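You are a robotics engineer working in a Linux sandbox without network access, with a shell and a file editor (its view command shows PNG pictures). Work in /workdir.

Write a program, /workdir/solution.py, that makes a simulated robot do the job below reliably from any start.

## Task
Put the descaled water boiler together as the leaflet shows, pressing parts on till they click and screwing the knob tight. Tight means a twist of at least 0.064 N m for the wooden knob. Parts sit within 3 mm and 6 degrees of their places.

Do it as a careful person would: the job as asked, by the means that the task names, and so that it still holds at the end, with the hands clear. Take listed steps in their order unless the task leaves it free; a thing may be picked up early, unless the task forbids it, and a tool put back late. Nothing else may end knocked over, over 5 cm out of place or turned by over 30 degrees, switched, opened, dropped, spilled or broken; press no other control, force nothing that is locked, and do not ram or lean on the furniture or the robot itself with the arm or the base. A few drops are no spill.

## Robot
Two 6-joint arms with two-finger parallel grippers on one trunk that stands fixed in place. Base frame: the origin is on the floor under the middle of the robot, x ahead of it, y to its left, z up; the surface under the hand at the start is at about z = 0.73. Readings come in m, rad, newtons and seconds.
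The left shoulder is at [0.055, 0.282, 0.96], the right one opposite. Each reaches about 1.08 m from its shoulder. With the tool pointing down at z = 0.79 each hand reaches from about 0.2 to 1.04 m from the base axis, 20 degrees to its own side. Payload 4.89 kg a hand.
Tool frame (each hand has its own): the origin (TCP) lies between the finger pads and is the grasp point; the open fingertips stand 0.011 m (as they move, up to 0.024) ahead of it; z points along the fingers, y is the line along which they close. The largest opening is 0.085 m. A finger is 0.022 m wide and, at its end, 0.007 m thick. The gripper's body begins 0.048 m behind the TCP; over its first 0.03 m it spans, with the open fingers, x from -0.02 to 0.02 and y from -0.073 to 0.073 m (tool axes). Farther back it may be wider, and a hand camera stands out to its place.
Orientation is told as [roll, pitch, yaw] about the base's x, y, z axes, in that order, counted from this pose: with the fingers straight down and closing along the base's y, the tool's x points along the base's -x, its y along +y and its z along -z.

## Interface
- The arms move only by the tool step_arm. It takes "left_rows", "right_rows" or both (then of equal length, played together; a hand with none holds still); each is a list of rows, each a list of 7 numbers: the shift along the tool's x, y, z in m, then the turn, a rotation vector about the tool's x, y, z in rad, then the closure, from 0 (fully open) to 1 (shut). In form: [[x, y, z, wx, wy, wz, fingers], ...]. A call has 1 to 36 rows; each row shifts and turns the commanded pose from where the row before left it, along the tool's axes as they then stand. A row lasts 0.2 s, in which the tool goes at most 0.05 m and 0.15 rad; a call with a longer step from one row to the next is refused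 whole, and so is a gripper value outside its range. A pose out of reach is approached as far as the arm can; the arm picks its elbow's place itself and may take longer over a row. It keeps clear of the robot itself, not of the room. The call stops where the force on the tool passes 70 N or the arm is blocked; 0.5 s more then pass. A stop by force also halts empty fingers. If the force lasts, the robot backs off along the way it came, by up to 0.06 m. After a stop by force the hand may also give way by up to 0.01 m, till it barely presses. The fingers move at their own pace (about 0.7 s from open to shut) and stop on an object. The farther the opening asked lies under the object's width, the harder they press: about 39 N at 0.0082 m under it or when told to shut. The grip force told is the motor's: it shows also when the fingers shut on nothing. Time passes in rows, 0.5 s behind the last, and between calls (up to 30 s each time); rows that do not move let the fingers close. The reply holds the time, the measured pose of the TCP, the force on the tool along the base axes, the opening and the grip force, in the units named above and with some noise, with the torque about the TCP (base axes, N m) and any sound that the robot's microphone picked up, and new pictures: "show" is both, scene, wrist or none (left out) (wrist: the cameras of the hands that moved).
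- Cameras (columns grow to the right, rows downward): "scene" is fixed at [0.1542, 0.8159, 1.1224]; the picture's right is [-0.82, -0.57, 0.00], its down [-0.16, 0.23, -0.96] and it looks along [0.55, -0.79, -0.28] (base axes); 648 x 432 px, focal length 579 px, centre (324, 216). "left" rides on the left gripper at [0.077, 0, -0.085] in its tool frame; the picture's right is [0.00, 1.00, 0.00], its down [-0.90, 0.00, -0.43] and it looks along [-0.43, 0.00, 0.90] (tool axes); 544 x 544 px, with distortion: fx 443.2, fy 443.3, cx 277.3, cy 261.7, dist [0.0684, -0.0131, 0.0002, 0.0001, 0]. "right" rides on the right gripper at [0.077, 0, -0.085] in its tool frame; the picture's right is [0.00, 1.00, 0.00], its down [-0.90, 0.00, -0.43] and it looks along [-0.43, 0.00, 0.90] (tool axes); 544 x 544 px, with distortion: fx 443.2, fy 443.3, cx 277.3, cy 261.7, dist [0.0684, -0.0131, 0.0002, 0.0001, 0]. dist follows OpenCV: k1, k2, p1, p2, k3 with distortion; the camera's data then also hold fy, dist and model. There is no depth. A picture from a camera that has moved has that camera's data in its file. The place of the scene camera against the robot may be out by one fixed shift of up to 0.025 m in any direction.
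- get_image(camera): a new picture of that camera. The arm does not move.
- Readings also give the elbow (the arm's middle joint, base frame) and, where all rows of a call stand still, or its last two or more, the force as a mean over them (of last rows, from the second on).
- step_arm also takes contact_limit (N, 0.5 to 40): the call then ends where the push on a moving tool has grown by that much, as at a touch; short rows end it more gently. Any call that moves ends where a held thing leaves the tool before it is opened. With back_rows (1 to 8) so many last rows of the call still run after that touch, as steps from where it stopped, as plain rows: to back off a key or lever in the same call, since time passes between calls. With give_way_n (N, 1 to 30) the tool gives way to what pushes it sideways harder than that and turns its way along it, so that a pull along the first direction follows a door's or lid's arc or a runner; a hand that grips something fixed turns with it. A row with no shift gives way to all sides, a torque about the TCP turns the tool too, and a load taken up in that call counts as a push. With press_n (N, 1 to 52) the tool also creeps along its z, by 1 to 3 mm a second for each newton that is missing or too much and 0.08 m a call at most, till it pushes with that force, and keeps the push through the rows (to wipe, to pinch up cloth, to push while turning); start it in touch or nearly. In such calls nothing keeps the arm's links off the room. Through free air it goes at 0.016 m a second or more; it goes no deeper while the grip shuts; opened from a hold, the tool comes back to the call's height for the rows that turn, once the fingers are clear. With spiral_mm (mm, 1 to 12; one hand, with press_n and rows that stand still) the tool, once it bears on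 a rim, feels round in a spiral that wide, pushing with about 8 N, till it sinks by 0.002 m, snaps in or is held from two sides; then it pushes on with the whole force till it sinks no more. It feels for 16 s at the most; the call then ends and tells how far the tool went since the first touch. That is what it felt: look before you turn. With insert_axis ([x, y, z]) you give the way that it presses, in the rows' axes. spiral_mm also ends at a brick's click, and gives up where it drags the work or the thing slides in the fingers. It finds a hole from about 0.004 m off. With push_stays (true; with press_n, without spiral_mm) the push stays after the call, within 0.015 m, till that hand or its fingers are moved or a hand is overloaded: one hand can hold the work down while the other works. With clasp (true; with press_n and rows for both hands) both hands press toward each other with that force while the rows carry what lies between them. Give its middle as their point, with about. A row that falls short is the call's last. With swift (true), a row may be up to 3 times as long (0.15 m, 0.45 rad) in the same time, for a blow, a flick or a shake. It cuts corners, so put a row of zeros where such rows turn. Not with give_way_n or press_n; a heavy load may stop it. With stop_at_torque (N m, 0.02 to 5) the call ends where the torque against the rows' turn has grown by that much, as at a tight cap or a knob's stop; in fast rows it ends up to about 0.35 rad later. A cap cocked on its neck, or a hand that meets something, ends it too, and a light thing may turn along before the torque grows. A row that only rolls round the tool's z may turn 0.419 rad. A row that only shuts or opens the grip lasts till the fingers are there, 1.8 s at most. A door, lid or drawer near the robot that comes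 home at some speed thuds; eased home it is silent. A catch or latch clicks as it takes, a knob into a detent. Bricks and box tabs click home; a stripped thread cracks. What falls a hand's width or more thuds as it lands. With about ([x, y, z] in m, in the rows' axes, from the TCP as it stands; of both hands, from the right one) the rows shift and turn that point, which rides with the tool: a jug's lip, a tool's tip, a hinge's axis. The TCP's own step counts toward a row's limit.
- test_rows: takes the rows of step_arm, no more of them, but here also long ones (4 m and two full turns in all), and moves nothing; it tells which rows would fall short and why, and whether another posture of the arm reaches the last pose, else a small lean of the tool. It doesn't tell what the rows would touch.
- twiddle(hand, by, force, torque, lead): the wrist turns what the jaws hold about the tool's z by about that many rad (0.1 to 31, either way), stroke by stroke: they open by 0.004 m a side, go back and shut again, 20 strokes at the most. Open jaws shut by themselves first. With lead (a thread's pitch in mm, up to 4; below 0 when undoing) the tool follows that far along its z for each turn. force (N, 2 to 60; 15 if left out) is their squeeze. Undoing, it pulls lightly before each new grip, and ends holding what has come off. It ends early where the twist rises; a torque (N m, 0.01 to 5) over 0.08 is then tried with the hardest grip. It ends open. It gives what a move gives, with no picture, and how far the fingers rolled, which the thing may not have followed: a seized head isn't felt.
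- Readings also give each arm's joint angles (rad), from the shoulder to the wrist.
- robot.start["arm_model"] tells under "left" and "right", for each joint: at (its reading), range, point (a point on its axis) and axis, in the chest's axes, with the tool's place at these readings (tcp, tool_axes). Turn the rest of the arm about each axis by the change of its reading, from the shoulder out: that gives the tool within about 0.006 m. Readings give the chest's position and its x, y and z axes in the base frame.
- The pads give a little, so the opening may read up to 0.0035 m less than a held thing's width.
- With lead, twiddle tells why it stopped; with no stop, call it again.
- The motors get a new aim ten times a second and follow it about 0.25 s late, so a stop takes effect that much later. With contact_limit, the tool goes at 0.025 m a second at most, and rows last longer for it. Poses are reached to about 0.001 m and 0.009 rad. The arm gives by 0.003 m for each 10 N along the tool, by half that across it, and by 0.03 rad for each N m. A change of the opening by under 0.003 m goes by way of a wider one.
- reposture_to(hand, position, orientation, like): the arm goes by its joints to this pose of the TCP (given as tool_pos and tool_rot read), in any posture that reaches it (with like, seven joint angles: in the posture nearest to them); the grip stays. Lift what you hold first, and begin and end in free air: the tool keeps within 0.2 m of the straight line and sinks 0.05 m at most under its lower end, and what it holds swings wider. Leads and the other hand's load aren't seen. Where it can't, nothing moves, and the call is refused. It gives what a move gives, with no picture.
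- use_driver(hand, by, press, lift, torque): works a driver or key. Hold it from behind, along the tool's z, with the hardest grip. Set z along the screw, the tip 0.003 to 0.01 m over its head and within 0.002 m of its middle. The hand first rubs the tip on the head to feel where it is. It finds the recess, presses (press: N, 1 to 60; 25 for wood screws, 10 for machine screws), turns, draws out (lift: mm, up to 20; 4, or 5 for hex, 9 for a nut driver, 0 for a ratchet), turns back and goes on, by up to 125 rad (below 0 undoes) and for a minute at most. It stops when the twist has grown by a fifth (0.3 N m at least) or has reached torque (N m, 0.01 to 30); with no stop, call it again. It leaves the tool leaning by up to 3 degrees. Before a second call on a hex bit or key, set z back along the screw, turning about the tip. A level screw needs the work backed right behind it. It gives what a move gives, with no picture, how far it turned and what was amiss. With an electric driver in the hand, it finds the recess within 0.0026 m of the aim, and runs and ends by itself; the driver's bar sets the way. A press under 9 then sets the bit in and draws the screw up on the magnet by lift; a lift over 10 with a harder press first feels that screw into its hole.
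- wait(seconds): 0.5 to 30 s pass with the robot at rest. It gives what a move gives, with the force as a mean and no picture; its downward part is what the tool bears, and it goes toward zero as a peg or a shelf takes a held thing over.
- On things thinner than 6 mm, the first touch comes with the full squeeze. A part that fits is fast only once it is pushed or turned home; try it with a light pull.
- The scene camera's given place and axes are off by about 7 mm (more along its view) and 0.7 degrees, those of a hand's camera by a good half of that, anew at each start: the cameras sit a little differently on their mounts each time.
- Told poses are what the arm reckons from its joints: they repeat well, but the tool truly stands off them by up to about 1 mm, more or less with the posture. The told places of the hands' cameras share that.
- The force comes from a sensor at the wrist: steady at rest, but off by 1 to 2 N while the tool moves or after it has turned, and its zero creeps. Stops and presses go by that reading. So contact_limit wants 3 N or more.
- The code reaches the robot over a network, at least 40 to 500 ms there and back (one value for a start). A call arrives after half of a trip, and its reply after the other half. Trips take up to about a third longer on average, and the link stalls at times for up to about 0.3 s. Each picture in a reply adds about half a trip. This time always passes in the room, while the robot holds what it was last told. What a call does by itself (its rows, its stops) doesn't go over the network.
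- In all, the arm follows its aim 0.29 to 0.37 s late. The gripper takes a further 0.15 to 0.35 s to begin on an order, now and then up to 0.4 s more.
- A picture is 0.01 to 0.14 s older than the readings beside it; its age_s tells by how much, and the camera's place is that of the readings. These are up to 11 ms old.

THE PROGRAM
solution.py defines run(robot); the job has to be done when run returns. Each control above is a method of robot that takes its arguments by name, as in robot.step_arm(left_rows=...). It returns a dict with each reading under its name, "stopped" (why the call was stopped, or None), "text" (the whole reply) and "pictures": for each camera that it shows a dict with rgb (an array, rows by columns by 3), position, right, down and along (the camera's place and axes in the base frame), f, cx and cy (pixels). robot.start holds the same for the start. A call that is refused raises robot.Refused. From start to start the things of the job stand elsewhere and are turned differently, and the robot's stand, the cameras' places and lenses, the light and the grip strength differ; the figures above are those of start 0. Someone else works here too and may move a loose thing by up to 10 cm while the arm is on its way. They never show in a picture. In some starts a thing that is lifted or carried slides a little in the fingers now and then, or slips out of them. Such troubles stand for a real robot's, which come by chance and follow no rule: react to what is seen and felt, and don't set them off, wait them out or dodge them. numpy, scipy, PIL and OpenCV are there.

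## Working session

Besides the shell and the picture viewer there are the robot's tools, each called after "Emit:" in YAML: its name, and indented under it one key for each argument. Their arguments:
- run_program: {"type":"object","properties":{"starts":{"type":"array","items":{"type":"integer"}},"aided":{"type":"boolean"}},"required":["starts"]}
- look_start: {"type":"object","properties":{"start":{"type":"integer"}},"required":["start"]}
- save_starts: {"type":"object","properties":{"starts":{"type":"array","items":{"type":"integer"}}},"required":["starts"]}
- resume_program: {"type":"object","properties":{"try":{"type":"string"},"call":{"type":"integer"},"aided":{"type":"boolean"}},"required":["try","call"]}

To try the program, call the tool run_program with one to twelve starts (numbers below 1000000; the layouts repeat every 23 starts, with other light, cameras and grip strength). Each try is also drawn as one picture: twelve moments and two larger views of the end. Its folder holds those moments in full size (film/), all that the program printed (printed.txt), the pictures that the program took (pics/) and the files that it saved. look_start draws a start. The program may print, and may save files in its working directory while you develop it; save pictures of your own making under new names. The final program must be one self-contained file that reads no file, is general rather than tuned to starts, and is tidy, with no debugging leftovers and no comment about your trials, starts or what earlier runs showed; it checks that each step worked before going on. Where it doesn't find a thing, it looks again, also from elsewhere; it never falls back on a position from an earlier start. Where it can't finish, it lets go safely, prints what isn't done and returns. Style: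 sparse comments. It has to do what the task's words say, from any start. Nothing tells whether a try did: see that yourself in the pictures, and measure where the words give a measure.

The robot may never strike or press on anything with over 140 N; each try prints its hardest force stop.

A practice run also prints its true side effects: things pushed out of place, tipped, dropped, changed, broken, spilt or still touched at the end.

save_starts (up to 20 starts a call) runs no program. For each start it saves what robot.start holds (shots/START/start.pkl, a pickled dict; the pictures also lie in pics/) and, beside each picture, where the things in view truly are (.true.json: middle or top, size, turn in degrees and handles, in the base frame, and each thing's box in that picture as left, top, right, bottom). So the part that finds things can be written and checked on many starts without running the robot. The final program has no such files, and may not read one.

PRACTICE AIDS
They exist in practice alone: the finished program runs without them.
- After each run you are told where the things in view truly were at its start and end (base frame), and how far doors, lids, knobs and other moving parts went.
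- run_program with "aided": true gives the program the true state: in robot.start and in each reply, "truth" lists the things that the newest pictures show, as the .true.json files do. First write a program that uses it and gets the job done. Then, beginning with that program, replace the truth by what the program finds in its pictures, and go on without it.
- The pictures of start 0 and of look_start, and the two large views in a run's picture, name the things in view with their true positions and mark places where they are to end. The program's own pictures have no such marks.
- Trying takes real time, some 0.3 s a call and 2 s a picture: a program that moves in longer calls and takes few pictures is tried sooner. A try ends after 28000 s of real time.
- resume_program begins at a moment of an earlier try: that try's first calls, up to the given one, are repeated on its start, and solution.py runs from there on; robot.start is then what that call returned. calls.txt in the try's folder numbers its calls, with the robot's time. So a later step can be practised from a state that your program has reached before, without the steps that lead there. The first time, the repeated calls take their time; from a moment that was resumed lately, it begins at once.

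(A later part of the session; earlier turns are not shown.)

```bash
cd /workdir; mkdir -p tools v; cat > tools/mont.py <<'E'
import sys, cv2, numpy as np
def mont(files, out, cols=4, scale=1.0, label=True):
    ims=[]
    for f in files:
        im=cv2.imread(f) if isinstance(f,str) else f.copy()
        if scale!=1: im=cv2.resize(im,None,fx=scale,fy=scale,interpolation=cv2.INTER_AREA if scale<1 else cv2.INTER_CUBIC)
        if label and isinstance(f,str): cv2.putText(im,f[-32:],(3,14),0,0.45,(0,255,255),1)
        ims.append(im)
    h=max(i.shape[0] for i in ims); w=max(i.shape[1] for i in ims)
    rows=(len(ims)+cols-1)//cols
    M=np.zeros((rows*h,cols*w,3),np.uint8)
    for k,i in enumerate(ims):
        M[k//cols*h:k//cols*h+i.shape[0],k%cols*w:k%cols*w+i.shape[1]]=i
    cv2.imwrite(out,M)
if __name__=='__main__':
    mont(sys.argv[4:],sys.argv[1],int(sys.argv[2]),float(sys.argv[3]))
E
python3 tools/mont.py v/a.png 3 1 $(for i in 0 1 2 3 4 5 6 7 8; do echo shots/$i/pics/000_scene.png; done)
python3 - <<'E'
import json,pickle,numpy,scipy,cv2
print(numpy.__version__,scipy.__version__,cv2.__version__)
s=pickle.load(open('shots/0/start.pkl','rb'))
for k,v in s.items():
    if k=='pictures':
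        for c,d in v.items(): print(c,{a:(b if a!='rgb' else b.shape) for a,b in d.items()})
    else: print(k,repr(v))
names=['water boiler body','scale filter','steam tube','water boiler handle','switch cover','lamp lens','water boiler lid','wooden knob','boiler handle board','boiler lid board','water boiler leaflet']
for n in names:
    print(n)
    for i in list(range(0,25)):
        t={x['name']:x for x in json.load(open(f'shots/{i}/pics/000_scene.true.json'))['things']}
        x=t.get(n)
        if x: print('  ',i,x['centre'],x['size'],x['yaw'],x['tilt'],x['foot_top_z'])
        else: print('  ',i,None)
E
```

```text
2.3.5 1.16.1 4.12.0
stopped None
text 'time_s: 0.0\nleft_tool_pos: [0.6658, 0.2633, 1.0455]\nleft_tool_rot: [0.0, -0.002, 0.0]\nleft_wrist_force: [0.0, 0.0, 0.0]\nleft_ft_torque: [0.0, 0.0, 0.0]\nleft_finger_gap: 0.0852\nleft_finger_force: 0.0\nleft_joint angles: [0.037, 0.302, 0.0, 1.47, 1.773, 1.571, 0.037]\nleft_elbow: [0.1859, 0.4081, 1.3659]\nright_tool_pos: [0.5988, -0.2738, 1.0395]\nright_tool_rot: [0.001, 0.0, -0.002]\nright_wrist_force: [0.0, 0.0, 0.0]\nright_ft_torque: [0.0, 0.0, 0.0]\nright_finger_gap: 0.0852\nright_finger_force: 0.0\nright_joint angles: [0.023, 0.148, 0.0, 1.677, 1.826, 1.569, 0.024]\nright_elbow: [0.1219, -0.4121, 1.38]\nchest position: [0.0, -0.0002, 0.9602]\nchest axes: [[1.0, -0.0002, 0.0], [0.0002, 1.0, 0.0], [0.0, 0.0, 1.0]]'
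time_s 0.0
left_tool_pos [0.6658, 0.2633, 1.0455]
left_tool_rot [0.0, -0.002, 0.0]
left_wrist_force [0.0, 0.0, 0.0]
left_ft_torque [0.0, 0.0, 0.0]
left_finger_gap 0.0852
left_finger_force 0.0
left_joint angles [0.037, 0.302, 0.0, 1.47, 1.773, 1.571, 0.037]
left_elbow [0.1859, 0.4081, 1.3659]
right_tool_pos [0.5988, -0.2738, 1.0395]
right_tool_rot [0.001, 0.0, -0.002]
right_wrist_force [0.0, 0.0, 0.0]
right_ft_torque [0.0, 0.0, 0.0]
right_finger_gap 0.0852
right_finger_force 0.0
right_joint angles [0.023, 0.148, 0.0, 1.677, 1.826, 1.569, 0.024]
right_elbow [0.1219, -0.4121, 1.38]
chest position [0.0, -0.0002, 0.9602]
chest axes [[1.0, -0.0002, 0.0], [0.0002, 1.0, 0.0], [0.0, 0.0, 1.0]]
scene {'position': array([0.1542, 0.8159, 1.1224]), 'right': array([-0.8204, -0.5718,  0.    ]), 'down': array([-0.1577,  0.2263, -0.9612]), 'along': array([ 0.5496, -0.7886, -0.2758]), 'f': 579.4, 'cx': 324.0, 'cy': 216.0, 'age_s': 0.032, 'rgb': (432, 648, 3)}
right {'position': array([ 0.5211, -0.2733,  1.1233]), 'right': array([1.1e-03, 1.0e+00, 2.0e-04]), 'down': array([ 0.9031, -0.001 ,  0.4293]), 'along': array([ 4.293e-01, -3.000e-04, -9.031e-01]), 'f': 443.2, 'cx': 277.3, 'cy': 261.7, 'fy': 443.3, 'dist': array([ 0.0684, -0.0131,  0.0002,  0.0001,  0.    ]), 'model': 'radial', 'age_s': 0.043, 'rgb': (544, 544, 3)}
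left {'position': array([0.5872, 0.2634, 1.1289]), 'right': array([ 1.0e-04,  1.0e+00, -1.6e-03]), 'down': array([9.025e-01, 6.000e-04, 4.308e-01]), 'along': array([ 0.4308, -0.0015, -0.9025]), 'f': 443.2, 'cx': 277.3, 'cy': 261.7, 'fy': 443.3, 'dist': array([ 0.0684, -0.0131,  0.0002,  0.0001,  0.    ]), 'model': 'radial', 'age_s': 0.038, 'rgb': (544, 544, 3)}
arm_model {'left': {'at': [0.037, 0.30212, 0.0, 1.46974, 1.77395, 1.57062, 0.03648], 'range': [[-2.96706, 2.96706], [-1.65806, 1.95477], [0.0, 0.0], [0.03491, 2.86234], [-1.15192, 4.76475], [-2.96706, 2.96706], [-3.05433, 3.05433]], 'point': [[0.06, 0.42, 0.0], [0.0549, 0.2821, 0.0], [0.0549, 0.2821, 0.0], [0.1861, 0.4083, 0.4057], [0.57, 0.3941, 0.3274], [0.5653, 0.2672, 0.3274], [0.6654, 0.2635, 0.2276]], 'axis': [[0.0, 0.0, -1.0], [0.037, 0.9993, 0.0], [0.0, 0.0, 0.0], [0.037, 0.9993, 0.0], [-0.037, -0.9993, 0.0], [0.9993, -0.037, 0.0019], [-0.0019, 0.0002, 1.0]], 'slides': [False, False, False, False, False, False, False], 'tcp': [0.6657, 0.2635, 0.0856], 'tool_axes': [[-1.0, 0.0004, -0.0019], [0.0004, 1.0, -0.0002], [0.0019, -0.0002, -1.0]]}, 'right': {'at': [0.02234, 0.148, 0.0, 1.67779, 1.82579, 1.56975, 0.02374], 'range': [[-2.96706, 2.96706], [-1.65806, 1.95477], [0.0, 0.0], [0.03491, 2.86234], [-1.15192, 4.76475], [-2.96706, 2.96706], [-3.05433, 3.05433]], 'point': [[0.06, -0.42, 0.0], [0.0569, -0.282, 0.0], [0.0569, -0.282, 0.0], [0.1225, -0.4116, 0.4204], [0.5017, -0.4031, 0.3215], [0.4989, -0.2762, 0.3215], [0.5989, -0.2738, 0.2215]], 'axis': [[0.0, 0.0, 1.0], [-0.0223, 0.9998, 0.0], [0.0, 0.0, 0.0], [-0.0223, 0.9998, 0.0], [0.0223, -0.9998, 0.0], [-0.9998, -0.0223, 0.0001], [-0.0001, 0.0011, -1.0]], 'slides': [False, False, False, False, False, False, False], 'tcp': [0.5988, -0.2737, 0.0794], 'tool_axes':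 [[-1.0, 0.0014, 0.0001], [0.0014, 1.0, 0.0011], [-0.0001, 0.0011, -1.0]]}}
water boiler body
   0 [0.633, 0.011, 0.8] [0.161, 0.128, 0.14] -88.0 0 [0.73, 0.87]
   1 [0.654, 0.031, 0.8] [0.161, 0.128, 0.14] -94.0 0 [0.73, 0.87]
   2 [0.743, 0.103, 0.8] [0.161, 0.128, 0.14] 87.0 0 [0.73, 0.87]
   3 [0.738, 0.115, 0.8] [0.161, 0.128, 0.14] -111.0 0 [0.73, 0.87]
   4 [0.66, 0.027, 0.8] [0.161, 0.128, 0.14] -92.0 0 [0.73, 0.87]
   5 [0.692, -0.075, 0.8] [0.161, 0.128, 0.14] 43.0 0 [0.73, 0.87]
   6 [0.731, 0.023, 0.8] [0.161, 0.128, 0.14] -97.0 0 [0.73, 0.87]
   7 [0.686, 0.029, 0.8] [0.161, 0.128, 0.14] -76.0 0 [0.73, 0.87]
   8 [0.597, -0.032, 0.8] [0.161, 0.128, 0.14] -14.0 0 [0.73, 0.87]
   9 [0.617, 0.072, 0.8] [0.161, 0.128, 0.14] -84.0 0 [0.73, 0.87]
   10 [0.661, 0.088, 0.8] [0.161, 0.128, 0.14] 25.0 0 [0.73, 0.87]
   11 [0.736, 0.104, 0.8] [0.161, 0.128, 0.14] 82.0 0 [0.73, 0.87]
   12 [0.741, -0.005, 0.8] [0.161, 0.128, 0.14] -176.0 0 [0.73, 0.87]
   13 [0.74, -0.017, 0.8] [0.161, 0.128, 0.14] -135.0 0 [0.73, 0.87]
   14 [0.593, 0.071, 0.8] [0.161, 0.128, 0.14] -86.0 0 [0.73, 0.87]
   15 [0.8, -0.072, 0.8] [0.161, 0.128, 0.14] 172.0 0 [0.73, 0.87]
   16 [0.781, -0.099, 0.8] [0.161, 0.128, 0.14] -93.0 0 [0.73, 0.87]
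   17 [0.701, -0.029, 0.8] [0.161, 0.128, 0.14] 78.0 0 [0.73, 0.87]
   18 [0.654, 0.026, 0.8] [0.161, 0.128, 0.14] -114.0 0 [0.73, 0.87]
   19 [0.764, 0.099, 0.8] [0.161, 0.128, 0.14] -99.0 0 [0.73, 0.87]
   20 [0.724, 0.026, 0.8] [0.161, 0.128, 0.14] -91.0 0 [0.73, 0.87]
   21 [0.812, 0.144, 0.8] [0.161, 0.128, 0.14] -80.0 0 [0.73, 0.87]
   22 [0.741, 0.011, 0.8] [0.161, 0.128, 0.14] 169.0 0 [0.73, 0.87]
   23 [0.633, 0.011, 0.8] [0.161, 0.128, 0.14] -88.0 0 [0.73, 0.87]
   24 [0.654, 0.031, 0.8] [0.161, 0.128, 0.14] -94.0 0 [0.73, 0.87]
scale filter
   0 [0.487, 0.128, 0.742] [0.022, 0.036, 0.066] 81.0 90 [0.721, 0.763]
   1 [0.6, 0.22, 0.742] [0.022, 0.036, 0.066] 104.0 69 [0.72, 0.764]
   2 [0.631, 0.52, 0.737] [0.022, 0.036, 0.066] 135.0 78 [0.72, 0.755]
   3 [0.638, 0.252, 0.739] [0.022, 0.036, 0.066] 52.0 61 [0.714, 0.765]
   4 [0.745, 0.44, 0.739] [0.022, 0.036, 0.066] -108.0 61 [0.714, 0.765]
   5 [0.573, 0.358, 0.737] [0.022, 0.036, 0.066] -145.0 73 [0.712, 0.761]
   6 [0.816, 0.211, 0.742] [0.022, 0.036, 0.066] -47.0 69 [0.72, 0.764]
   7 [0.728, 0.143, 0.739] [0.022, 0.036, 0.066] 94.0 61 [0.714, 0.765]
   8 [0.62, 0.169, 0.742] [0.022, 0.036, 0.066] 155.0 69 [0.72, 0.764]
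   9 [0.593, 0.21, 0.742] [0.022, 0.036, 0.066] 11.0 69 [0.72, 0.764]
   10 [0.725, 0.305, 0.742] [0.022, 0.036, 0.066] 24.0 69 [0.72, 0.764]
   11 [0.793, 0.455, 0.737] [0.022, 0.036, 0.066] -88.0 78 [0.72, 0.755]
   12 [0.706, 0.211, 0.742] [0.022, 0.036, 0.066] -99.0 69 [0.72, 0.764]
   13 [0.563, 0.406, 0.739] [0.022, 0.036, 0.066] -56.0 61 [0.714, 0.765]
   14 [0.515, 0.292, 0.742] [0.022, 0.036, 0.066] 179.0 69 [0.72, 0.764]
   15 [0.6, 0.209, 0.742] [0.022, 0.036, 0.066] -15.0 90 [0.721, 0.763]
   16 [0.686, 0.244, 0.742] [0.022, 0.036, 0.066] -134.0 69 [0.72, 0.764]
   17 [0.655, 0.118, 0.742] [0.022, 0.036, 0.066] 23.0 69 [0.72, 0.764]
   18 [0.527, 0.447, 0.739] [0.022, 0.036, 0.066] -24.0 61 [0.714, 0.765]
   19 [0.699, 0.307, 0.742] [0.022, 0.036, 0.066] 138.0 69 [0.72, 0.764]
   20 [0.773, 0.247, 0.742] [0.022, 0.036, 0.066] -58.0 69 [0.72, 0.764]
   21 [0.812, 0.306, 0.742] [0.022, 0.036, 0.066] 62.0 69 [0.72, 0.764]
   22 [0.755, 0.126, 0.742] [0.022, 0.036, 0.066] 169.0 69 [0.72, 0.764]
   23 [0.487, 0.128, 0.742] [0.022, 0.036, 0.066] 81.0 90 [0.721, 0.763]
   24 [0.6, 0.22, 0.742] [0.022, 0.036, 0.066] 104.0 69 [0.72, 0.764]
steam tube
   0 [0.522, 0.21, 0.789] [0.014, 0.014, 0.103] -91.0 0 [0.738, 0.841]
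   1 [0.533, 0.206, 0.789] [0.014, 0.014, 0.103] -89.0 0 [0.738, 0.841]
   2 [0.63, 0.278, 0.789] [0.014, 0.014, 0.103] -80.0 0 [0.738, 0.841]
   3 [0.66, 0.314, 0.789] [0.014, 0.014, 0.103] -99.0 0 [0.738, 0.841]
   4 [0.602, 0.192, 0.789] [0.014, 0.014, 0.103] -83.0 0 [0.738, 0.841]
   5 [0.566, 0.106, 0.789] [0.014, 0.014, 0.103] -89.0 0 [0.738, 0.841]
   6 [0.68, 0.211, 0.789] [0.014, 0.014, 0.103] -92.0 0 [0.738, 0.841]
   7 [0.635, 0.21, 0.789] [0.014, 0.014, 0.103] -90.0 0 [0.738, 0.841]
   8 [0.479, 0.129, 0.789] [0.014, 0.014, 0.103] -88.0 0 [0.738, 0.841]
   9 [0.476, 0.251, 0.789] [0.014, 0.014, 0.103] -87.0 0 [0.738, 0.841]
   10 [0.569, 0.28, 0.789] [0.014, 0.014, 0.103] -94.0 0 [0.738, 0.841]
   11 [0.576, 0.3, 0.789] [0.014, 0.014, 0.103] -90.0 0 [0.738, 0.841]
   12 [0.615, 0.159, 0.789] [0.014, 0.014, 0.103] -89.0 0 [0.738, 0.841]
   13 [0.618, 0.175, 0.789] [0.014, 0.014, 0.103] -89.0 0 [0.738, 0.841]
   14 [0.517, 0.245, 0.789] [0.014, 0.014, 0.103] -94.0 0 [0.738, 0.841]
   15 [0.706, 0.092, 0.789] [0.014, 0.014, 0.103] -81.0 0 [0.738, 0.841]
   16 [0.679, 0.099, 0.789] [0.014, 0.014, 0.103] -92.0 0 [0.738, 0.841]
   17 [0.571, 0.174, 0.789] [0.014, 0.014, 0.103] -95.0 0 [0.738, 0.841]
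   18 [0.597, 0.203, 0.789] [0.014, 0.014, 0.103] -91.0 0 [0.738, 0.841]
   19 [0.634, 0.302, 0.789] [0.014, 0.014, 0.103] -92.0 0 [0.738, 0.841]
   20 [0.643, 0.181, 0.789] [0.014, 0.014, 0.103] -90.0 0 [0.738, 0.841]
   21 [0.69, 0.317, 0.789] [0.014, 0.014, 0.103] -91.0 0 [0.738, 0.841]
   22 [0.639, 0.171, 0.789] [0.014, 0.014, 0.103] -91.0 0 [0.738, 0.841]
   23 [0.522, 0.21, 0.789] [0.014, 0.014, 0.103] -91.0 0 [0.738, 0.841]
   24 [0.533, 0.206, 0.789] [0.014, 0.014, 0.103] -89.0 0 [0.738, 0.841]
water boiler handle
   0 [0.577, -0.187, 0.75] [0.078, 0.024, 0.127] -91.0 90 [0.738, 0.762]
   1 [0.587, -0.19, 0.75] [0.078, 0.024, 0.127] -89.0 90 [0.738, 0.762]
   2 [0.65, -0.104, 0.75] [0.078, 0.024, 0.127] -89.0 90 [0.738, 0.762]
   3 [0.71, -0.103, 0.75] [0.078, 0.024, 0.127] -93.0 90 [0.738, 0.762]
   4 [0.63, -0.175, 0.75] [0.078, 0.024, 0.127] -93.0 90 [0.738, 0.762]
   5 [0.645, -0.297, 0.75] [0.078, 0.024, 0.127] -96.0 90 [0.738, 0.762]
   6 [0.678, -0.191, 0.75] [0.078, 0.024, 0.127] -93.0 90 [0.738, 0.762]
   7 [0.689, -0.188, 0.75] [0.078, 0.024, 0.127] -90.0 90 [0.738, 0.762]
   8 [0.564, -0.227, 0.75] [0.078, 0.024, 0.127] -91.0 90 [0.738, 0.762]
   9 [0.54, -0.155, 0.75] [0.078, 0.024, 0.127] -95.0 90 [0.738, 0.762]
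   10 [0.632, -0.171, 0.75] [0.078, 0.024, 0.127] -81.0 90 [0.738, 0.762]
   11 [0.625, -0.101, 0.75] [0.078, 0.024, 0.127] -91.0 90 [0.738, 0.762]
   12 [0.704, -0.208, 0.75] [0.078, 0.024, 0.127] -98.0 90 [0.738, 0.762]
   13 [0.689, -0.245, 0.75] [0.078, 0.024, 0.127] -90.0 90 [0.738, 0.762]
   14 [0.546, -0.148, 0.75] [0.078, 0.024, 0.127] -82.0 90 [0.738, 0.762]
   15 [0.756, -0.306, 0.75] [0.078, 0.024, 0.127] -92.0 90 [0.738, 0.762]
   16 [0.772, -0.327, 0.75] [0.078, 0.024, 0.127] -91.0 90 [0.738, 0.762]
   17 [0.659, -0.242, 0.75] [0.078, 0.024, 0.127] -91.0 90 [0.738, 0.762]
   18 [0.639, -0.199, 0.75] [0.078, 0.024, 0.127] -86.0 90 [0.738, 0.762]
   19 [0.688, -0.113, 0.75] [0.078, 0.024, 0.127] -94.0 90 [0.738, 0.762]
   20 [0.688, -0.206, 0.75] [0.078, 0.024, 0.127] -88.0 90 [0.738, 0.762]
   21 [0.748, -0.077, 0.75] [0.078, 0.024, 0.127] -84.0 90 [0.738, 0.762]
   22 [0.708, -0.24, 0.75] [0.078, 0.024, 0.127] -96.0 90 [0.738, 0.762]
   23 [0.577, -0.187, 0.75] [0.078, 0.024, 0.127] -91.0 90 [0.738, 0.762]
   24 [0.587, -0.19, 0.75] [0.078, 0.024, 0.127] -89.0 90 [0.738, 0.762]
switch cover
   0 [0.617, -0.373, 0.747] [0.027, 0.017, 0.019] 101.0 0 [0.738, 0.757]
   1 [0.477, -0.376, 0.747] [0.027, 0.017, 0.019] 77.0 0 [0.738, 0.757]
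   2 [0.777, -0.109, 0.747] [0.027, 0.017, 0.019] 48.0 0 [0.738, 0.757]
   3 [0.557, -0.177, 0.738] [0.027, 0.017, 0.019] 79.0 90 [0.73, 0.747]
   4 [0.6, -0.283, 0.747] [0.027, 0.017, 0.019] -115.0 0 [0.738, 0.757]
   5 [0.63, -0.381, 0.747] [0.027, 0.017, 0.019] -164.0 0 [0.738, 0.757]
   6 [0.709, -0.409, 0.738] [0.027, 0.017, 0.019] -168.0 90 [0.73, 0.747]
   7 [0.698, -0.308, 0.747] [0.027, 0.017, 0.019] 162.0 0 [0.738, 0.757]
   8 [0.419, -0.278, 0.738] [0.027, 0.017, 0.019] 87.0 90 [0.73, 0.747]
   9 [0.401, -0.047, 0.743] [0.027, 0.017, 0.019] -12.0 90 [0.73, 0.757]
   10 [0.726, -0.231, 0.747] [0.027, 0.017, 0.019] -85.0 0 [0.738, 0.757]
   11 [0.795, -0.235, 0.739] [0.027, 0.017, 0.019] 94.0 0 [0.73, 0.749]
   12 [0.819, -0.211, 0.747] [0.027, 0.017, 0.019] 156.0 0 [0.738, 0.757]
   13 [0.803, -0.254, 0.747] [0.027, 0.017, 0.019] 20.0 0 [0.738, 0.757]
   14 [0.55, -0.256, 0.747] [0.027, 0.017, 0.019] 33.0 0 [0.738, 0.757]
   15 [0.86, -0.409, 0.747] [0.027, 0.017, 0.019] 88.0 0 [0.738, 0.757]
   16 [0.899, -0.465, 0.747] [0.027, 0.017, 0.019] 65.0 0 [0.738, 0.757]
   17 [0.775, -0.217, 0.747] [0.027, 0.017, 0.019] -1.0 0 [0.738, 0.757]
   18 [0.623, -0.353, 0.747] [0.027, 0.017, 0.019] -121.0 0 [0.738, 0.757]
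   19 [0.797, -0.253, 0.747] [0.027, 0.017, 0.019] -37.0 0 [0.738, 0.757]
   20 [0.872, -0.344, 0.743] [0.027, 0.017, 0.019] -172.0 90 [0.73, 0.757]
   21 [0.797, -0.23, 0.747] [0.027, 0.017, 0.019] 76.0 0 [0.738, 0.757]
   22 [0.723, -0.461, 0.738] [0.027, 0.017, 0.019] -7.0 90 [0.73, 0.747]
   23 [0.617, -0.373, 0.747] [0.027, 0.017, 0.019] 101.0 0 [0.738, 0.757]
   24 [0.477, -0.376, 0.747] [0.027, 0.017, 0.019] 77.0 0 [0.738, 0.757]
lamp lens
   0 [0.693, -0.347, 0.748] [0.014, 0.014, 0.02] -142.0 0 [0.738, 0.758]
   1 [0.692, -0.214, 0.748] [0.014, 0.014, 0.02] -58.0 0 [0.738, 0.758]
   2 [0.798, -0.27, 0.748] [0.014, 0.014, 0.02] -3.0 0 [0.738, 0.758]
   3 [0.618, -0.235, 0.748] [0.014, 0.014, 0.02] 144.0 0 [0.738, 0.758]
   4 [0.705, -0.036, 0.737] [0.014, 0.014, 0.02] 173.0 91 [0.727, 0.747]
   5 [0.63, -0.466, 0.748] [0.014, 0.014, 0.02] -79.0 0 [0.738, 0.758]
   6 [0.804, -0.334, 0.748] [0.014, 0.014, 0.02] 124.0 0 [0.738, 0.758]
   7 [0.849, -0.358, 0.74] [0.014, 0.014, 0.02] 8.0 0 [0.73, 0.75]
   8 [0.601, -0.307, 0.748] [0.014, 0.014, 0.02] -56.0 0 [0.738, 0.758]
   9 [0.64, -0.146, 0.748] [0.014, 0.014, 0.02] 41.0 0 [0.738, 0.758]
   10 [0.54, -0.283, 0.748] [0.014, 0.014, 0.02] -120.0 0 [0.738, 0.758]
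   11 [0.509, 0.045, 0.737] [0.014, 0.014, 0.02] -17.0 91 [0.727, 0.746]
   12 [0.619, -0.156, 0.748] [0.014, 0.014, 0.02] 172.0 0 [0.738, 0.758]
   13 [0.585, -0.224, 0.748] [0.014, 0.014, 0.02] -140.0 0 [0.738, 0.758]
   14 [0.693, -0.251, 0.748] [0.014, 0.014, 0.02] -136.0 0 [0.738, 0.758]
   15 [0.771, -0.382, 0.748] [0.014, 0.014, 0.02] 36.0 0 [0.738, 0.758]
   16 [0.716, -0.396, 0.748] [0.014, 0.014, 0.02] 101.0 0 [0.738, 0.758]
   17 [0.511, -0.236, 0.74] [0.014, 0.014, 0.02] 38.0 0 [0.73, 0.75]
   18 [0.628, -0.282, 0.748] [0.014, 0.014, 0.02] 31.0 0 [0.738, 0.758]
   19 [0.613, -0.201, 0.748] [0.014, 0.014, 0.02] 68.0 0 [0.738, 0.758]
   20 [0.578, -0.168, 0.748] [0.014, 0.014, 0.02] -90.0 0 [0.738, 0.758]
   21 [0.779, -0.192, 0.748] [0.014, 0.014, 0.02] -4.0 0 [0.738, 0.758]
   22 [0.579, -0.386, 0.748] [0.014, 0.014, 0.02] 66.0 0 [0.738, 0.758]
   23 [0.693, -0.347, 0.748] [0.014, 0.014, 0.02] -142.0 0 [0.738, 0.758]
   24 [0.692, -0.214, 0.748] [0.014, 0.014, 0.02] -58.0 0 [0.738, 0.758]
water boiler lid
   0 [0.689, 0.342, 0.756] [0.108, 0.108, 0.037] -67.0 0 [0.738, 0.775]
   1 [0.701, 0.371, 0.756] [0.108, 0.108, 0.037] -99.0 0 [0.738, 0.775]
   2 [0.795, 0.453, 0.756] [0.108, 0.108, 0.037] 26.0 0 [0.738, 0.775]
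   3 [0.765, 0.3, 0.756] [0.108, 0.108, 0.037] 50.0 0 [0.738, 0.775]
   4 [0.796, 0.229, 0.756] [0.108, 0.108, 0.037] -77.0 0 [0.738, 0.775]
   5 [0.66, 0.143, 0.756] [0.108, 0.108, 0.037] 19.0 0 [0.738, 0.775]
   6 [0.836, 0.355, 0.756] [0.108, 0.108, 0.037] 176.0 0 [0.738, 0.775]
   7 [0.592, 0.401, 0.756] [0.108, 0.108, 0.037] 125.0 0 [0.738, 0.775]
   8 [0.441, 0.301, 0.756] [0.108, 0.108, 0.037] 139.0 0 [0.738, 0.775]
   9 [0.565, 0.42, 0.756] [0.108, 0.108, 0.037] -91.0 0 [0.738, 0.775]
   10 [0.604, 0.434, 0.756] [0.108, 0.108, 0.037] 139.0 0 [0.738, 0.775]
   11 [0.666, 0.517, 0.756] [0.108, 0.108, 0.037] -96.0 0 [0.738, 0.775]
   12 [0.829, 0.217, 0.755] [0.108, 0.108, 0.037] 55.0 8 [0.726, 0.785]
   13 [0.74, 0.351, 0.756] [0.108, 0.108, 0.037] 105.0 0 [0.738, 0.775]
   14 [0.682, 0.332, 0.756] [0.108, 0.108, 0.037] 33.0 0 [0.738, 0.775]
   15 [0.892, 0.291, 0.755] [0.108, 0.108, 0.037] -78.0 8 [0.729, 0.782]
   16 [0.848, 0.13, 0.756] [0.108, 0.108, 0.037] 43.0 0 [0.738, 0.775]
   17 [0.739, 0.347, 0.756] [0.108, 0.108, 0.037] 2.0 0 [0.738, 0.775]
   18 [0.718, 0.273, 0.756] [0.108, 0.108, 0.037] 25.0 0 [0.738, 0.775]
   19 [0.833, 0.284, 0.756] [0.108, 0.108, 0.037] 95.0 0 [0.738, 0.775]
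   20 [0.852, 0.371, 0.756] [0.108, 0.108, 0.037] -106.0 9 [0.727, 0.785]
   21 [0.867, 0.521, 0.756] [0.108, 0.108, 0.037] 102.0 9 [0.726, 0.786]
   22 [0.852, 0.283, 0.756] [0.108, 0.108, 0.037] 18.0 9 [0.727, 0.785]
   23 [0.689, 0.342, 0.756] [0.108, 0.108, 0.037] -67.0 0 [0.738, 0.775]
   24 [0.701, 0.371, 0.756] [0.108, 0.108, 0.037] -99.0 0 [0.738, 0.775]
wooden knob
   0 [0.57, 0.35, 0.749] [0.03, 0.03, 0.023] -152.0 0 [0.738, 0.761]
   1 [0.569, 0.352, 0.749] [0.03, 0.03, 0.023] 146.0 0 [0.738, 0.761]
   2 [0.691, 0.341, 0.749] [0.03, 0.03, 0.023] -58.0 0 [0.738, 0.761]
   3 [0.686, 0.45, 0.749] [0.03, 0.03, 0.023] 29.0 0 [0.738, 0.761]
   4 [0.566, 0.334, 0.749] [0.03, 0.03, 0.023] -102.0 0 [0.738, 0.761]
   5 [0.526, 0.146, 0.749] [0.03, 0.03, 0.023] 114.0 0 [0.738, 0.761]
   6 [0.764, 0.105, 0.741] [0.03, 0.03, 0.023] 79.0 180 [0.73, 0.753]
   7 [0.781, 0.246, 0.749] [0.03, 0.03, 0.023] -145.0 0 [0.738, 0.761]
   8 [0.7, 0.105, 0.741] [0.03, 0.03, 0.023] -158.0 0 [0.73, 0.753]
   9 [0.533, 0.271, 0.749] [0.03, 0.03, 0.023] 81.0 0 [0.738, 0.761]
   10 [0.685, 0.283, 0.749] [0.03, 0.03, 0.023] -129.0 0 [0.738, 0.761]
   11 [0.764, 0.261, 0.749] [0.03, 0.03, 0.023] 80.0 0 [0.738, 0.761]
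   12 [0.659, 0.416, 0.745] [0.03, 0.03, 0.023] 175.0 96 [0.723, 0.767]
   13 [0.721, 0.21, 0.749] [0.03, 0.03, 0.023] 117.0 0 [0.738, 0.761]
   14 [0.404, 0.326, 0.741] [0.03, 0.03, 0.023] -82.0 180 [0.73, 0.753]
   15 [0.878, 0.149, 0.749] [0.03, 0.03, 0.023] -16.0 0 [0.738, 0.761]
   16 [0.64, 0.063, 0.749] [0.03, 0.03, 0.023] 91.0 0 [0.738, 0.761]
   17 [0.689, 0.183, 0.749] [0.03, 0.03, 0.023] -150.0 0 [0.738, 0.761]
   18 [0.539, 0.291, 0.749] [0.03, 0.03, 0.023] -141.0 0 [0.738, 0.761]
   19 [0.679, 0.268, 0.749] [0.03, 0.03, 0.023] 80.0 0 [0.738, 0.761]
   20 [0.768, 0.163, 0.749] [0.03, 0.03, 0.023] -124.0 0 [0.738, 0.761]
   21 [0.712, 0.459, 0.749] [0.03, 0.03, 0.023] -141.0 0 [0.738, 0.761]
   22 [0.87, 0.127, 0.745] [0.03, 0.03, 0.023] 99.0 96 [0.723, 0.766]
   23 [0.57, 0.35, 0.749] [0.03, 0.03, 0.023] -152.0 0 [0.738, 0.761]
   24 [0.569, 0.352, 0.749] [0.03, 0.03, 0.023] 146.0 0 [0.738, 0.761]
boiler handle board
   0 [0.591, -0.239, 0.738] [0.29, 0.27, 0.016] -91.0 0 [0.73, 0.746]
   1 [0.604, -0.242, 0.738] [0.29, 0.27, 0.016] -89.0 0 [0.73, 0.746]
   2 [0.666, -0.155, 0.738] [0.29, 0.27, 0.016] -89.0 0 [0.73, 0.746]
   3 [0.723, -0.156, 0.738] [0.29, 0.27, 0.016] -93.0 0 [0.73, 0.746]
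   4 [0.643, -0.228, 0.738] [0.29, 0.27, 0.016] -93.0 0 [0.73, 0.746]
   5 [0.654, -0.351, 0.738] [0.29, 0.27, 0.016] -96.0 0 [0.73, 0.746]
   6 [0.69, -0.244, 0.738] [0.29, 0.27, 0.016] -93.0 0 [0.73, 0.746]
   7 [0.705, -0.24, 0.738] [0.29, 0.27, 0.016] -90.0 0 [0.73, 0.746]
   8 [0.579, -0.279, 0.738] [0.29, 0.27, 0.016] -91.0 0 [0.73, 0.746]
   9 [0.551, -0.208, 0.738] [0.29, 0.27, 0.016] -95.0 0 [0.73, 0.746]
   10 [0.656, -0.22, 0.738] [0.29, 0.27, 0.016] -81.0 0 [0.73, 0.746]
   11 [0.64, -0.153, 0.738] [0.29, 0.27, 0.016] -91.0 0 [0.73, 0.746]
   12 [0.712, -0.262, 0.738] [0.29, 0.27, 0.016] -98.0 0 [0.73, 0.746]
   13 [0.705, -0.297, 0.738] [0.29, 0.27, 0.016] -90.0 0 [0.73, 0.746]
   14 [0.568, -0.198, 0.738] [0.29, 0.27, 0.016] -82.0 0 [0.73, 0.746]
   15 [0.77, -0.359, 0.738] [0.29, 0.27, 0.016] -92.0 0 [0.73, 0.746]
   16 [0.786, -0.379, 0.738] [0.29, 0.27, 0.016] -91.0 0 [0.73, 0.746]
   17 [0.674, -0.294, 0.738] [0.29, 0.27, 0.016] -91.0 0 [0.73, 0.746]
   18 [0.658, -0.25, 0.738] [0.29, 0.27, 0.016] -86.0 0 [0.73, 0.746]
   19 [0.7, -0.166, 0.738] [0.29, 0.27, 0.016] -94.0 0 [0.73, 0.746]
   20 [0.705, -0.258, 0.738] [0.29, 0.27, 0.016] -88.0 0 [0.73, 0.746]
   21 [0.769, -0.127, 0.738] [0.29, 0.27, 0.016] -84.0 0 [0.73, 0.746]
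   22 [0.718, -0.293, 0.738] [0.29, 0.27, 0.016] -96.0 0 [0.73, 0.746]
   23 [0.591, -0.239, 0.738] [0.29, 0.27, 0.016] -91.0 0 [0.73, 0.746]
   24 [0.604, -0.242, 0.738] [0.29, 0.27, 0.016] -89.0 0 [0.73, 0.746]
boiler lid board
   0 [0.594, 0.298, 0.744] [0.29, 0.27, 0.028] -91.0 0 [0.73, 0.758]
   1 [0.602, 0.297, 0.744] [0.29, 0.27, 0.028] -89.0 0 [0.73, 0.758]
   2 [0.683, 0.379, 0.744] [0.29, 0.27, 0.028] -80.0 0 [0.73, 0.758]
   3 [0.743, 0.391, 0.744] [0.29, 0.27, 0.028] -99.0 0 [0.73, 0.758]
   4 [0.661, 0.289, 0.744] [0.29, 0.27, 0.028] -83.0 0 [0.73, 0.758]
   5 [0.635, 0.197, 0.744] [0.29, 0.27, 0.028] -89.0 0 [0.73, 0.758]
   6 [0.753, 0.298, 0.744] [0.29, 0.27, 0.028] -92.0 0 [0.73, 0.758]
   7 [0.705, 0.3, 0.744] [0.29, 0.27, 0.028] -90.0 0 [0.73, 0.758]
   8 [0.545, 0.222, 0.744] [0.29, 0.27, 0.028] -88.0 0 [0.73, 0.758]
   9 [0.541, 0.345, 0.744] [0.29, 0.27, 0.028] -87.0 0 [0.73, 0.758]
   10 [0.646, 0.364, 0.744] [0.29, 0.27, 0.028] -94.0 0 [0.73, 0.758]
   11 [0.645, 0.39, 0.744] [0.29, 0.27, 0.028] -90.0 0 [0.73, 0.758]
   12 [0.684, 0.25, 0.744] [0.29, 0.27, 0.028] -89.0 0 [0.73, 0.758]
   13 [0.688, 0.265, 0.744] [0.29, 0.27, 0.028] -89.0 0 [0.73, 0.758]
   14 [0.594, 0.329, 0.744] [0.29, 0.27, 0.028] -94.0 0 [0.73, 0.758]
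   15 [0.761, 0.192, 0.744] [0.29, 0.27, 0.028] -81.0 0 [0.73, 0.758]
   16 [0.752, 0.187, 0.744] [0.29, 0.27, 0.028] -92.0 0 [0.73, 0.758]
   17 [0.648, 0.258, 0.744] [0.29, 0.27, 0.028] -95.0 0 [0.73, 0.758]
   18 [0.668, 0.292, 0.744] [0.29, 0.27, 0.028] -91.0 0 [0.73, 0.758]
   19 [0.708, 0.389, 0.744] [0.29, 0.27, 0.028] -92.0 0 [0.73, 0.758]
   20 [0.712, 0.271, 0.744] [0.29, 0.27, 0.028] -90.0 0 [0.73, 0.758]
   21 [0.761, 0.406, 0.744] [0.29, 0.27, 0.028] -91.0 0 [0.73, 0.758]
   22 [0.71, 0.259, 0.744] [0.29, 0.27, 0.028] -91.0 0 [0.73, 0.758]
   23 [0.594, 0.298, 0.744] [0.29, 0.27, 0.028] -91.0 0 [0.73, 0.758]
   24 [0.602, 0.297, 0.744] [0.29, 0.27, 0.028] -89.0 0 [0.73, 0.758]
water boiler leaflet
   0 [0.996, 0.241, 0.863] [0.42, 0.193, 0.265] -91.0 0 [0.73, 0.995]
   1 None
   2 None
   3 None
   4 None
   5 None
   6 None
   7 None
   8 [0.927, 0.211, 0.863] [0.42, 0.193, 0.265] -88.0 0 [0.73, 0.997]
   9 None
   10 None
   11 None
   12 None
   13 None
   14 None
   15 None
   16 None
   17 [0.993, 0.192, 0.863] [0.42, 0.193, 0.265] -74.0 0 [0.73, 0.997]
   18 None
   19 None
   20 None
   21 None
   22 None
   23 None
   24 None
```

View /workdir/v/a.png

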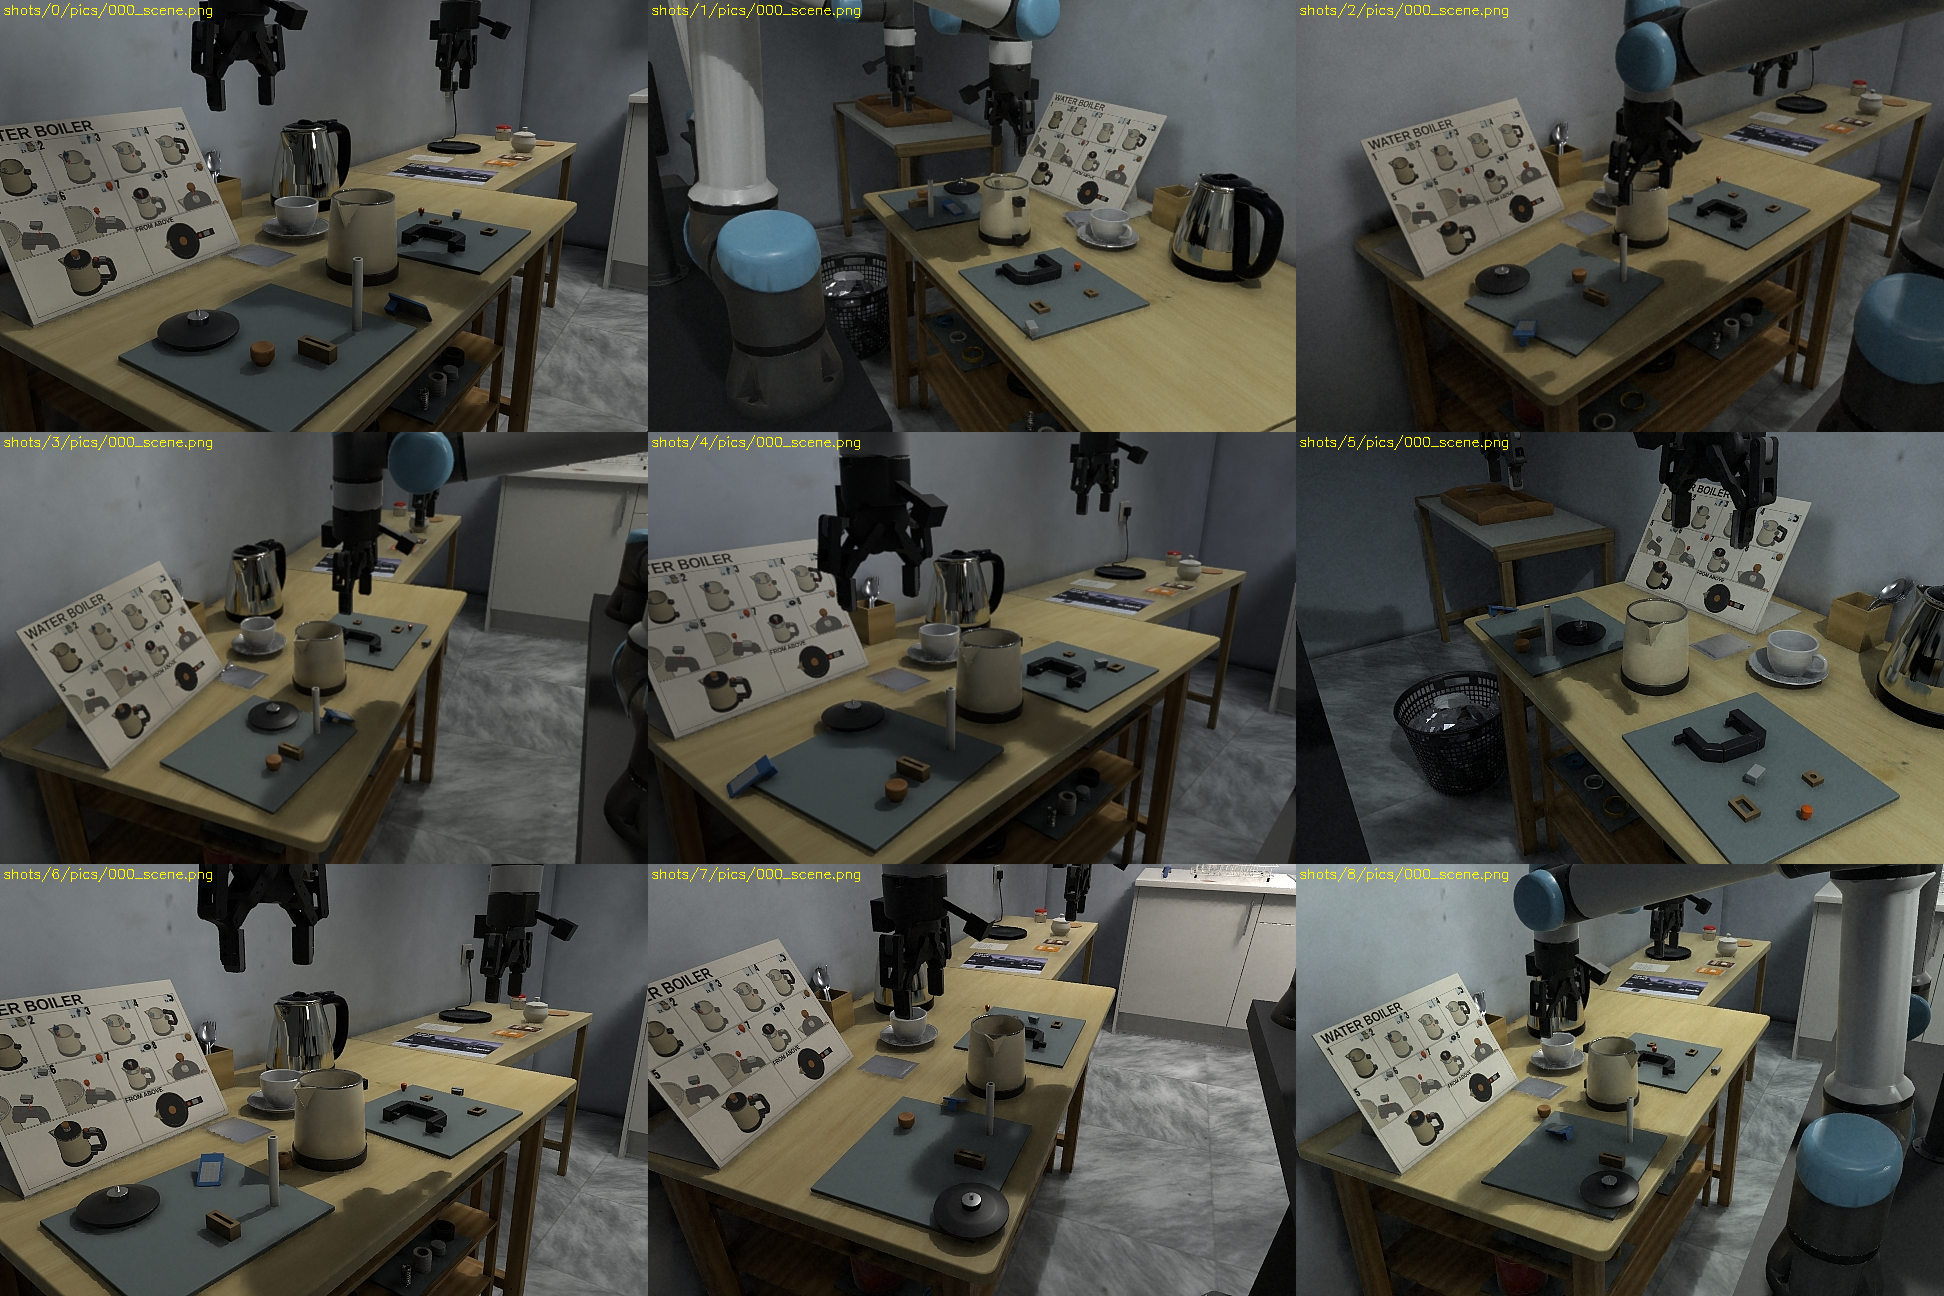

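```bash
cd /workdir; mkdir -p dev; cat > dev/lib0.py <<'E'
import numpy as np, cv2, pickle
from scipy.spatial.transform import Rotation as Rot
np.set_printoptions(precision=4, suppress=True, linewidth=160)
DOWN = np.diag([-1., 1., -1.])
CAM_P = np.array([0.077, 0, -0.085])
CAM_A = np.array([-0.429, 0, 0.9033])
def unit(v):
    v = np.asarray(v, float); return v / np.linalg.norm(v)
def rz(a): return Rot.from_euler('z', a).as_matrix()
def ry(a): return Rot.from_euler('y', a).as_matrix()
def rx(a): return Rot.from_euler('x', a).as_matrix()
rad = np.radians
class Arm:
    def __init__(s, robot, side):
        s.robot, s.side = robot, side
        s.read(robot.start); s.sync(); s.grip = 0.0
        if s.gforce > 1: s.grip = 1.0
        else: s.grip = float(np.clip(1 - s.gap / 0.085, 0, 1))
    def read(s, r):
        s.last = r
        s.p = np.array(r[s.side + '_tool_pos'])
        s.R = Rot.from_euler('xyz', r[s.side + '_tool_rot']).as_matrix() @ DOWN
        s.f = np.array(r[s.side + '_wrist_force']); s.tq = np.array(r[s.side + '_ft_torque'])
        s.gap = r[s.side + '_finger_gap']; s.gforce = r[s.side + '_finger_force']
        s.q = np.array(r[s.side + '_joint angles'])
    def sync(s):
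        s.cp, s.cR = s.p.copy(), s.R.copy()
    def rows(s, p, R, step=0.045, turn=0.14):
        w = Rot.from_matrix(s.cR.T @ R).as_rotvec(); d = p - s.cp
        n = int(max(1, np.ceil(np.linalg.norm(d) / step), np.ceil(np.linalg.norm(w) / turn)))
        out = []
        for i in range(n):
            Ri = s.cR @ Rot.from_rotvec(w * i / n).as_matrix()
            out.append([*map(float, Ri.T @ d / n), *map(float, w / n), s.grip])
        return out
    def send(s, rows, **kw):
        r = s.robot.step_arm(**{s.side + '_rows': rows}, **kw); s.read(r); return r
    def go(s, p=None, R=None, step=0.045, turn=0.14, still=0, **kw):
        p = s.cp if p is None else np.array(p, float); R = s.cR if R is None else R
        rows = s.rows(p, R, step, turn) + [[0.] * 6 + [s.grip]] * still
        for i in range(0, len(rows), 36):
            r = s.send(rows[i:i + 36], **kw)
            if r['stopped']:
                print('STOP', r['stopped']); s.sync(); return r
        s.cp, s.cR = p.copy(), R.copy()
        return r
    def fingers(s, gap, **kw):
        s.grip = float(np.clip(1 - gap / 0.085, 0, 1))
        return s.send([[0.] * 6 + [s.grip]], **kw)
    def view(s, target, R, dist):
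        p = np.array(target) - R @ (CAM_A * dist + CAM_P)
        r = s.go(p, R)
        print('view err', s.p - p, Rot.from_matrix(s.R.T @ R).as_rotvec(), s.q)
        return s.pic()
    def pic(s):
        return s.robot.get_image(camera=s.side)['pictures'][s.side]
    def st(s, tag=''):
        print(tag, 'p', s.p, 'err', (s.p - s.cp) * 1000, 'f', s.f, 'tq', s.tq, 'gap', s.gap, s.gforce, s.last.get('stopped'), {k: v for k, v in s.last.items() if 'sound' in k})
def truth(r): return {t['name']: t for t in r['truth']}
E
cat > dev/e1.py <<'E'
def run(robot):
    L, Rr = Arm(robot, 'left'), Arm(robot, 'right')
    print(robot.start['truth'])
    c = np.array([0.975, 0.241, 0.863])
    R = ry(rad(-35)) @ DOWN
    L.view(c, R, 0.42)
    print(L.last['text'])
    up = np.array([0.45, 0, 0.89])
    for v in (0.075, -0.01):
        for y in (0.15, 0.05, -0.05, -0.15):
            L.view(c + up * (v + 0.02) + [0, y, 0], R, 0.19)
    for y in (-0.1, 0.1):
        L.view(c + up * (-0.06) + [0, y, 0], ry(rad(-25)) @ DOWN, 0.19)
    r = robot.get_image(camera='scene')
    print(r.keys()); print(r['text'])
E
cat dev/lib0.py dev/e1.py > solution.py
```

```text
(no output)
```

Emit:
run_program:
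  starts: [0]
  aided: true

```text
start 0: the program ran to its end; ended at 21 s after 23 calls; force stops 0; side effects: none; picture: runs/003_start0/film.png
truly, at the start (base frame, m): water boiler body middle [0.633, 0.011, 0.8], turned -88.0 degrees; scale filter middle [0.487, 0.128, 0.742], turned 81.0 degrees; steam tube middle [0.522, 0.21, 0.789], turned -91.0 degrees; water boiler handle middle [0.577, -0.187, 0.75], turned -91.0 degrees; switch cover middle [0.617, -0.373, 0.747], turned 101.0 degrees; lamp lens middle [0.693, -0.347, 0.748], turned -142.0 degrees; water boiler lid middle [0.689, 0.342, 0.756], turned -67.0 degrees; wooden knob middle [0.57, 0.35, 0.749], turned -152.0 degrees; boiler handle board middle [0.591, -0.239, 0.738], turned -91.0 degrees; boiler lid board middle [0.594, 0.298, 0.744], turned -91.0 degrees; water boiler leaflet middle [0.996, 0.241, 0.863], turned -91.0 degrees; kettle lid middle [0.99, -0.306, 0.924], turned to -0.0 degrees (shut 0.0, open 82.0); cup middle [0.864, -0.117, 0.767], turned -86.0 degrees; silver sachet middle [0.837, 0.048, 0.733]; saucer middle [0.863, -0.1, 0.741], turned -90.0 degrees
truly, at the end (base frame, m): water boiler body middle [0.633, 0.011, 0.8], turned -88.0 degrees; scale filter middle [0.487, 0.128, 0.742], turned 81.0 degrees; steam tube middle [0.522, 0.21, 0.789], turned -91.0 degrees; water boiler handle middle [0.577, -0.187, 0.75], turned -91.0 degrees; switch cover middle [0.617, -0.373, 0.747], turned 101.0 degrees; lamp lens middle [0.693, -0.347, 0.748], turned -142.0 degrees; water boiler lid middle [0.689, 0.342, 0.756], turned -67.0 degrees; wooden knob middle [0.57, 0.35, 0.749], turned -152.0 degrees; water boiler leaflet middle [0.996, 0.241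, 0.863], turned -91.0 degrees; boiler handle board middle [0.591, -0.239, 0.738], turned -91.0 degrees; silver sachet middle [0.837, 0.048, 0.733]; boiler lid board middle [0.594, 0.298, 0.744], turned -91.0 degrees; kettle lid middle [0.99, -0.306, 0.924], turned to -0.0 degrees (shut 0.0, open 82.0); cup middle [0.864, -0.117, 0.767], turned -86.0 degrees; saucer middle [0.863, -0.1, 0.741], turned -90.0 degrees
truly, parts that move: kettle lid turns from 0 (shut) to 82 (open) degrees: -0 at the start, -0 to -0 on the way, -0 at the end
 82.0]}, {'name': 'cup', 'centre': [0.864, -0.117, 0.767], 'size': [0.122, 0.092, 0.064], 'yaw': -86.0, 'tilt': 0, 'foot_top_z': [0.735, 0.8]}, {'name': 'silver sachet', 'centre': [0.837, 0.048, 0.733], 'corners': [[0.895, 0.007, 0.732], [0.896, 0.087, 0.732], [0.779, 0.089, 0.733], [0.778, 0.009, 0.732]], 'top_z': 0.737}, {'name': 'saucer', 'centre': [0.863, -0.1, 0.741], 'size': [0.146, 0.146, 0.022], 'yaw': -90.0, 'tilt': 0, 'foot_top_z': [0.73, 0.752]}]
view err [-0.0002 -0.0002  0.0001] [-0.0009  0.0021  0.0016] [0.086 0.258 0.    1.806 2.674 1.618 0.072]
time_s: 1.7
left_tool_pos: [0.7214, 0.2408, 1.0451]
left_tool_rot: [-0.002, -0.613, 0.002]
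left_wrist_force: [0.4, -1.3, 1.5]
left_ft_torque: [0.12, 0.18, 0.09]
left_finger_gap: 0.0852
left_finger_force: 0.1
left_joint angles: [0.086, 0.258, 0.0, 1.806, 2.674, 1.618, 0.072]
left_elbow: [0.167, 0.4039, 1.3709]
right_tool_pos: [0.5987, -0.2737, 1.0396]
right_tool_rot: [0.001, 0.0, -0.002]
right_wrist_force: [0.4, 0.2, 0.4]
right_ft_torque: [-0.04, 0.07, -0.01]
right_finger_gap: 0.0852
right_finger_force: 0.0
right_joint angles: [0.023, 0.148, 0.0, 1.677, 1.826, 1.569, 0.024]
right_elbow: [0.1219, -0.4121, 1.38]
left joints allow a turn about the tool's z of: [3.142, -2.967]
chest position: [0.0, -0.0002, 0.9602]
chest axes: [[1.0, 0.0, 0.0], [0.0, 1.0, 0.0], [0.0, 0.0, 1.0]]
view err [-0.0004 -0.0001 -0.0003] [-0.002  -0.0029  0.    ] [-0.138  0.768  0.     1.082  2.454  1.492 -0.113]
view err [ 0.0001 -0.0003 -0.    ] [ 0.     -0.0019  0.    ] [-0.007  0.798  0.     1.031  2.438  1.567 -0.005]
view err [ 0.0002 -0.0004  0.0006] [ 0.0006 -0.0019  0.0008] [0.122 0.86  0.    0.915 2.381 1.642 0.101]
view err [-0.0003 -0.0004 -0.0003] [ 0.0006 -0.0019  0.0008] [0.244 0.969 0.    0.712 2.274 1.71  0.202]
view err [-0.0003  0.0002  0.0005] [-0.002   0.0001 -0.    ] [-0.147  0.75   0.     1.325  2.681  1.485 -0.12 ]
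view err [-0.0003  0.0005  0.0003] [ 0.     -0.0019  0.    ] [-0.007  0.775  0.     1.279  2.663  1.567 -0.005]
view err [-0.0004  0.0007 -0.0004] [ 0.     -0.0019  0.    ] [0.127 0.827 0.    1.18  2.613 1.644 0.105]
view err [-0.      0.0006 -0.0001] [-0.002   0.0001 -0.    ] [0.255 0.915 0.    1.014 2.524 1.714 0.211]
view err [-0.0005  0.0001  0.0001] [0.     0.0017 0.    ] [0.19  0.904 0.    1.084 2.419 1.651 0.173]
view err [-0.0007  0.0003  0.0004] [-0.002   0.0037 -0.    ] [-0.075  0.798  0.     1.288  2.525  1.538 -0.068]
dict_keys(['stopped', 'text', 'taken', 'truth', 'pictures'])
taken
```

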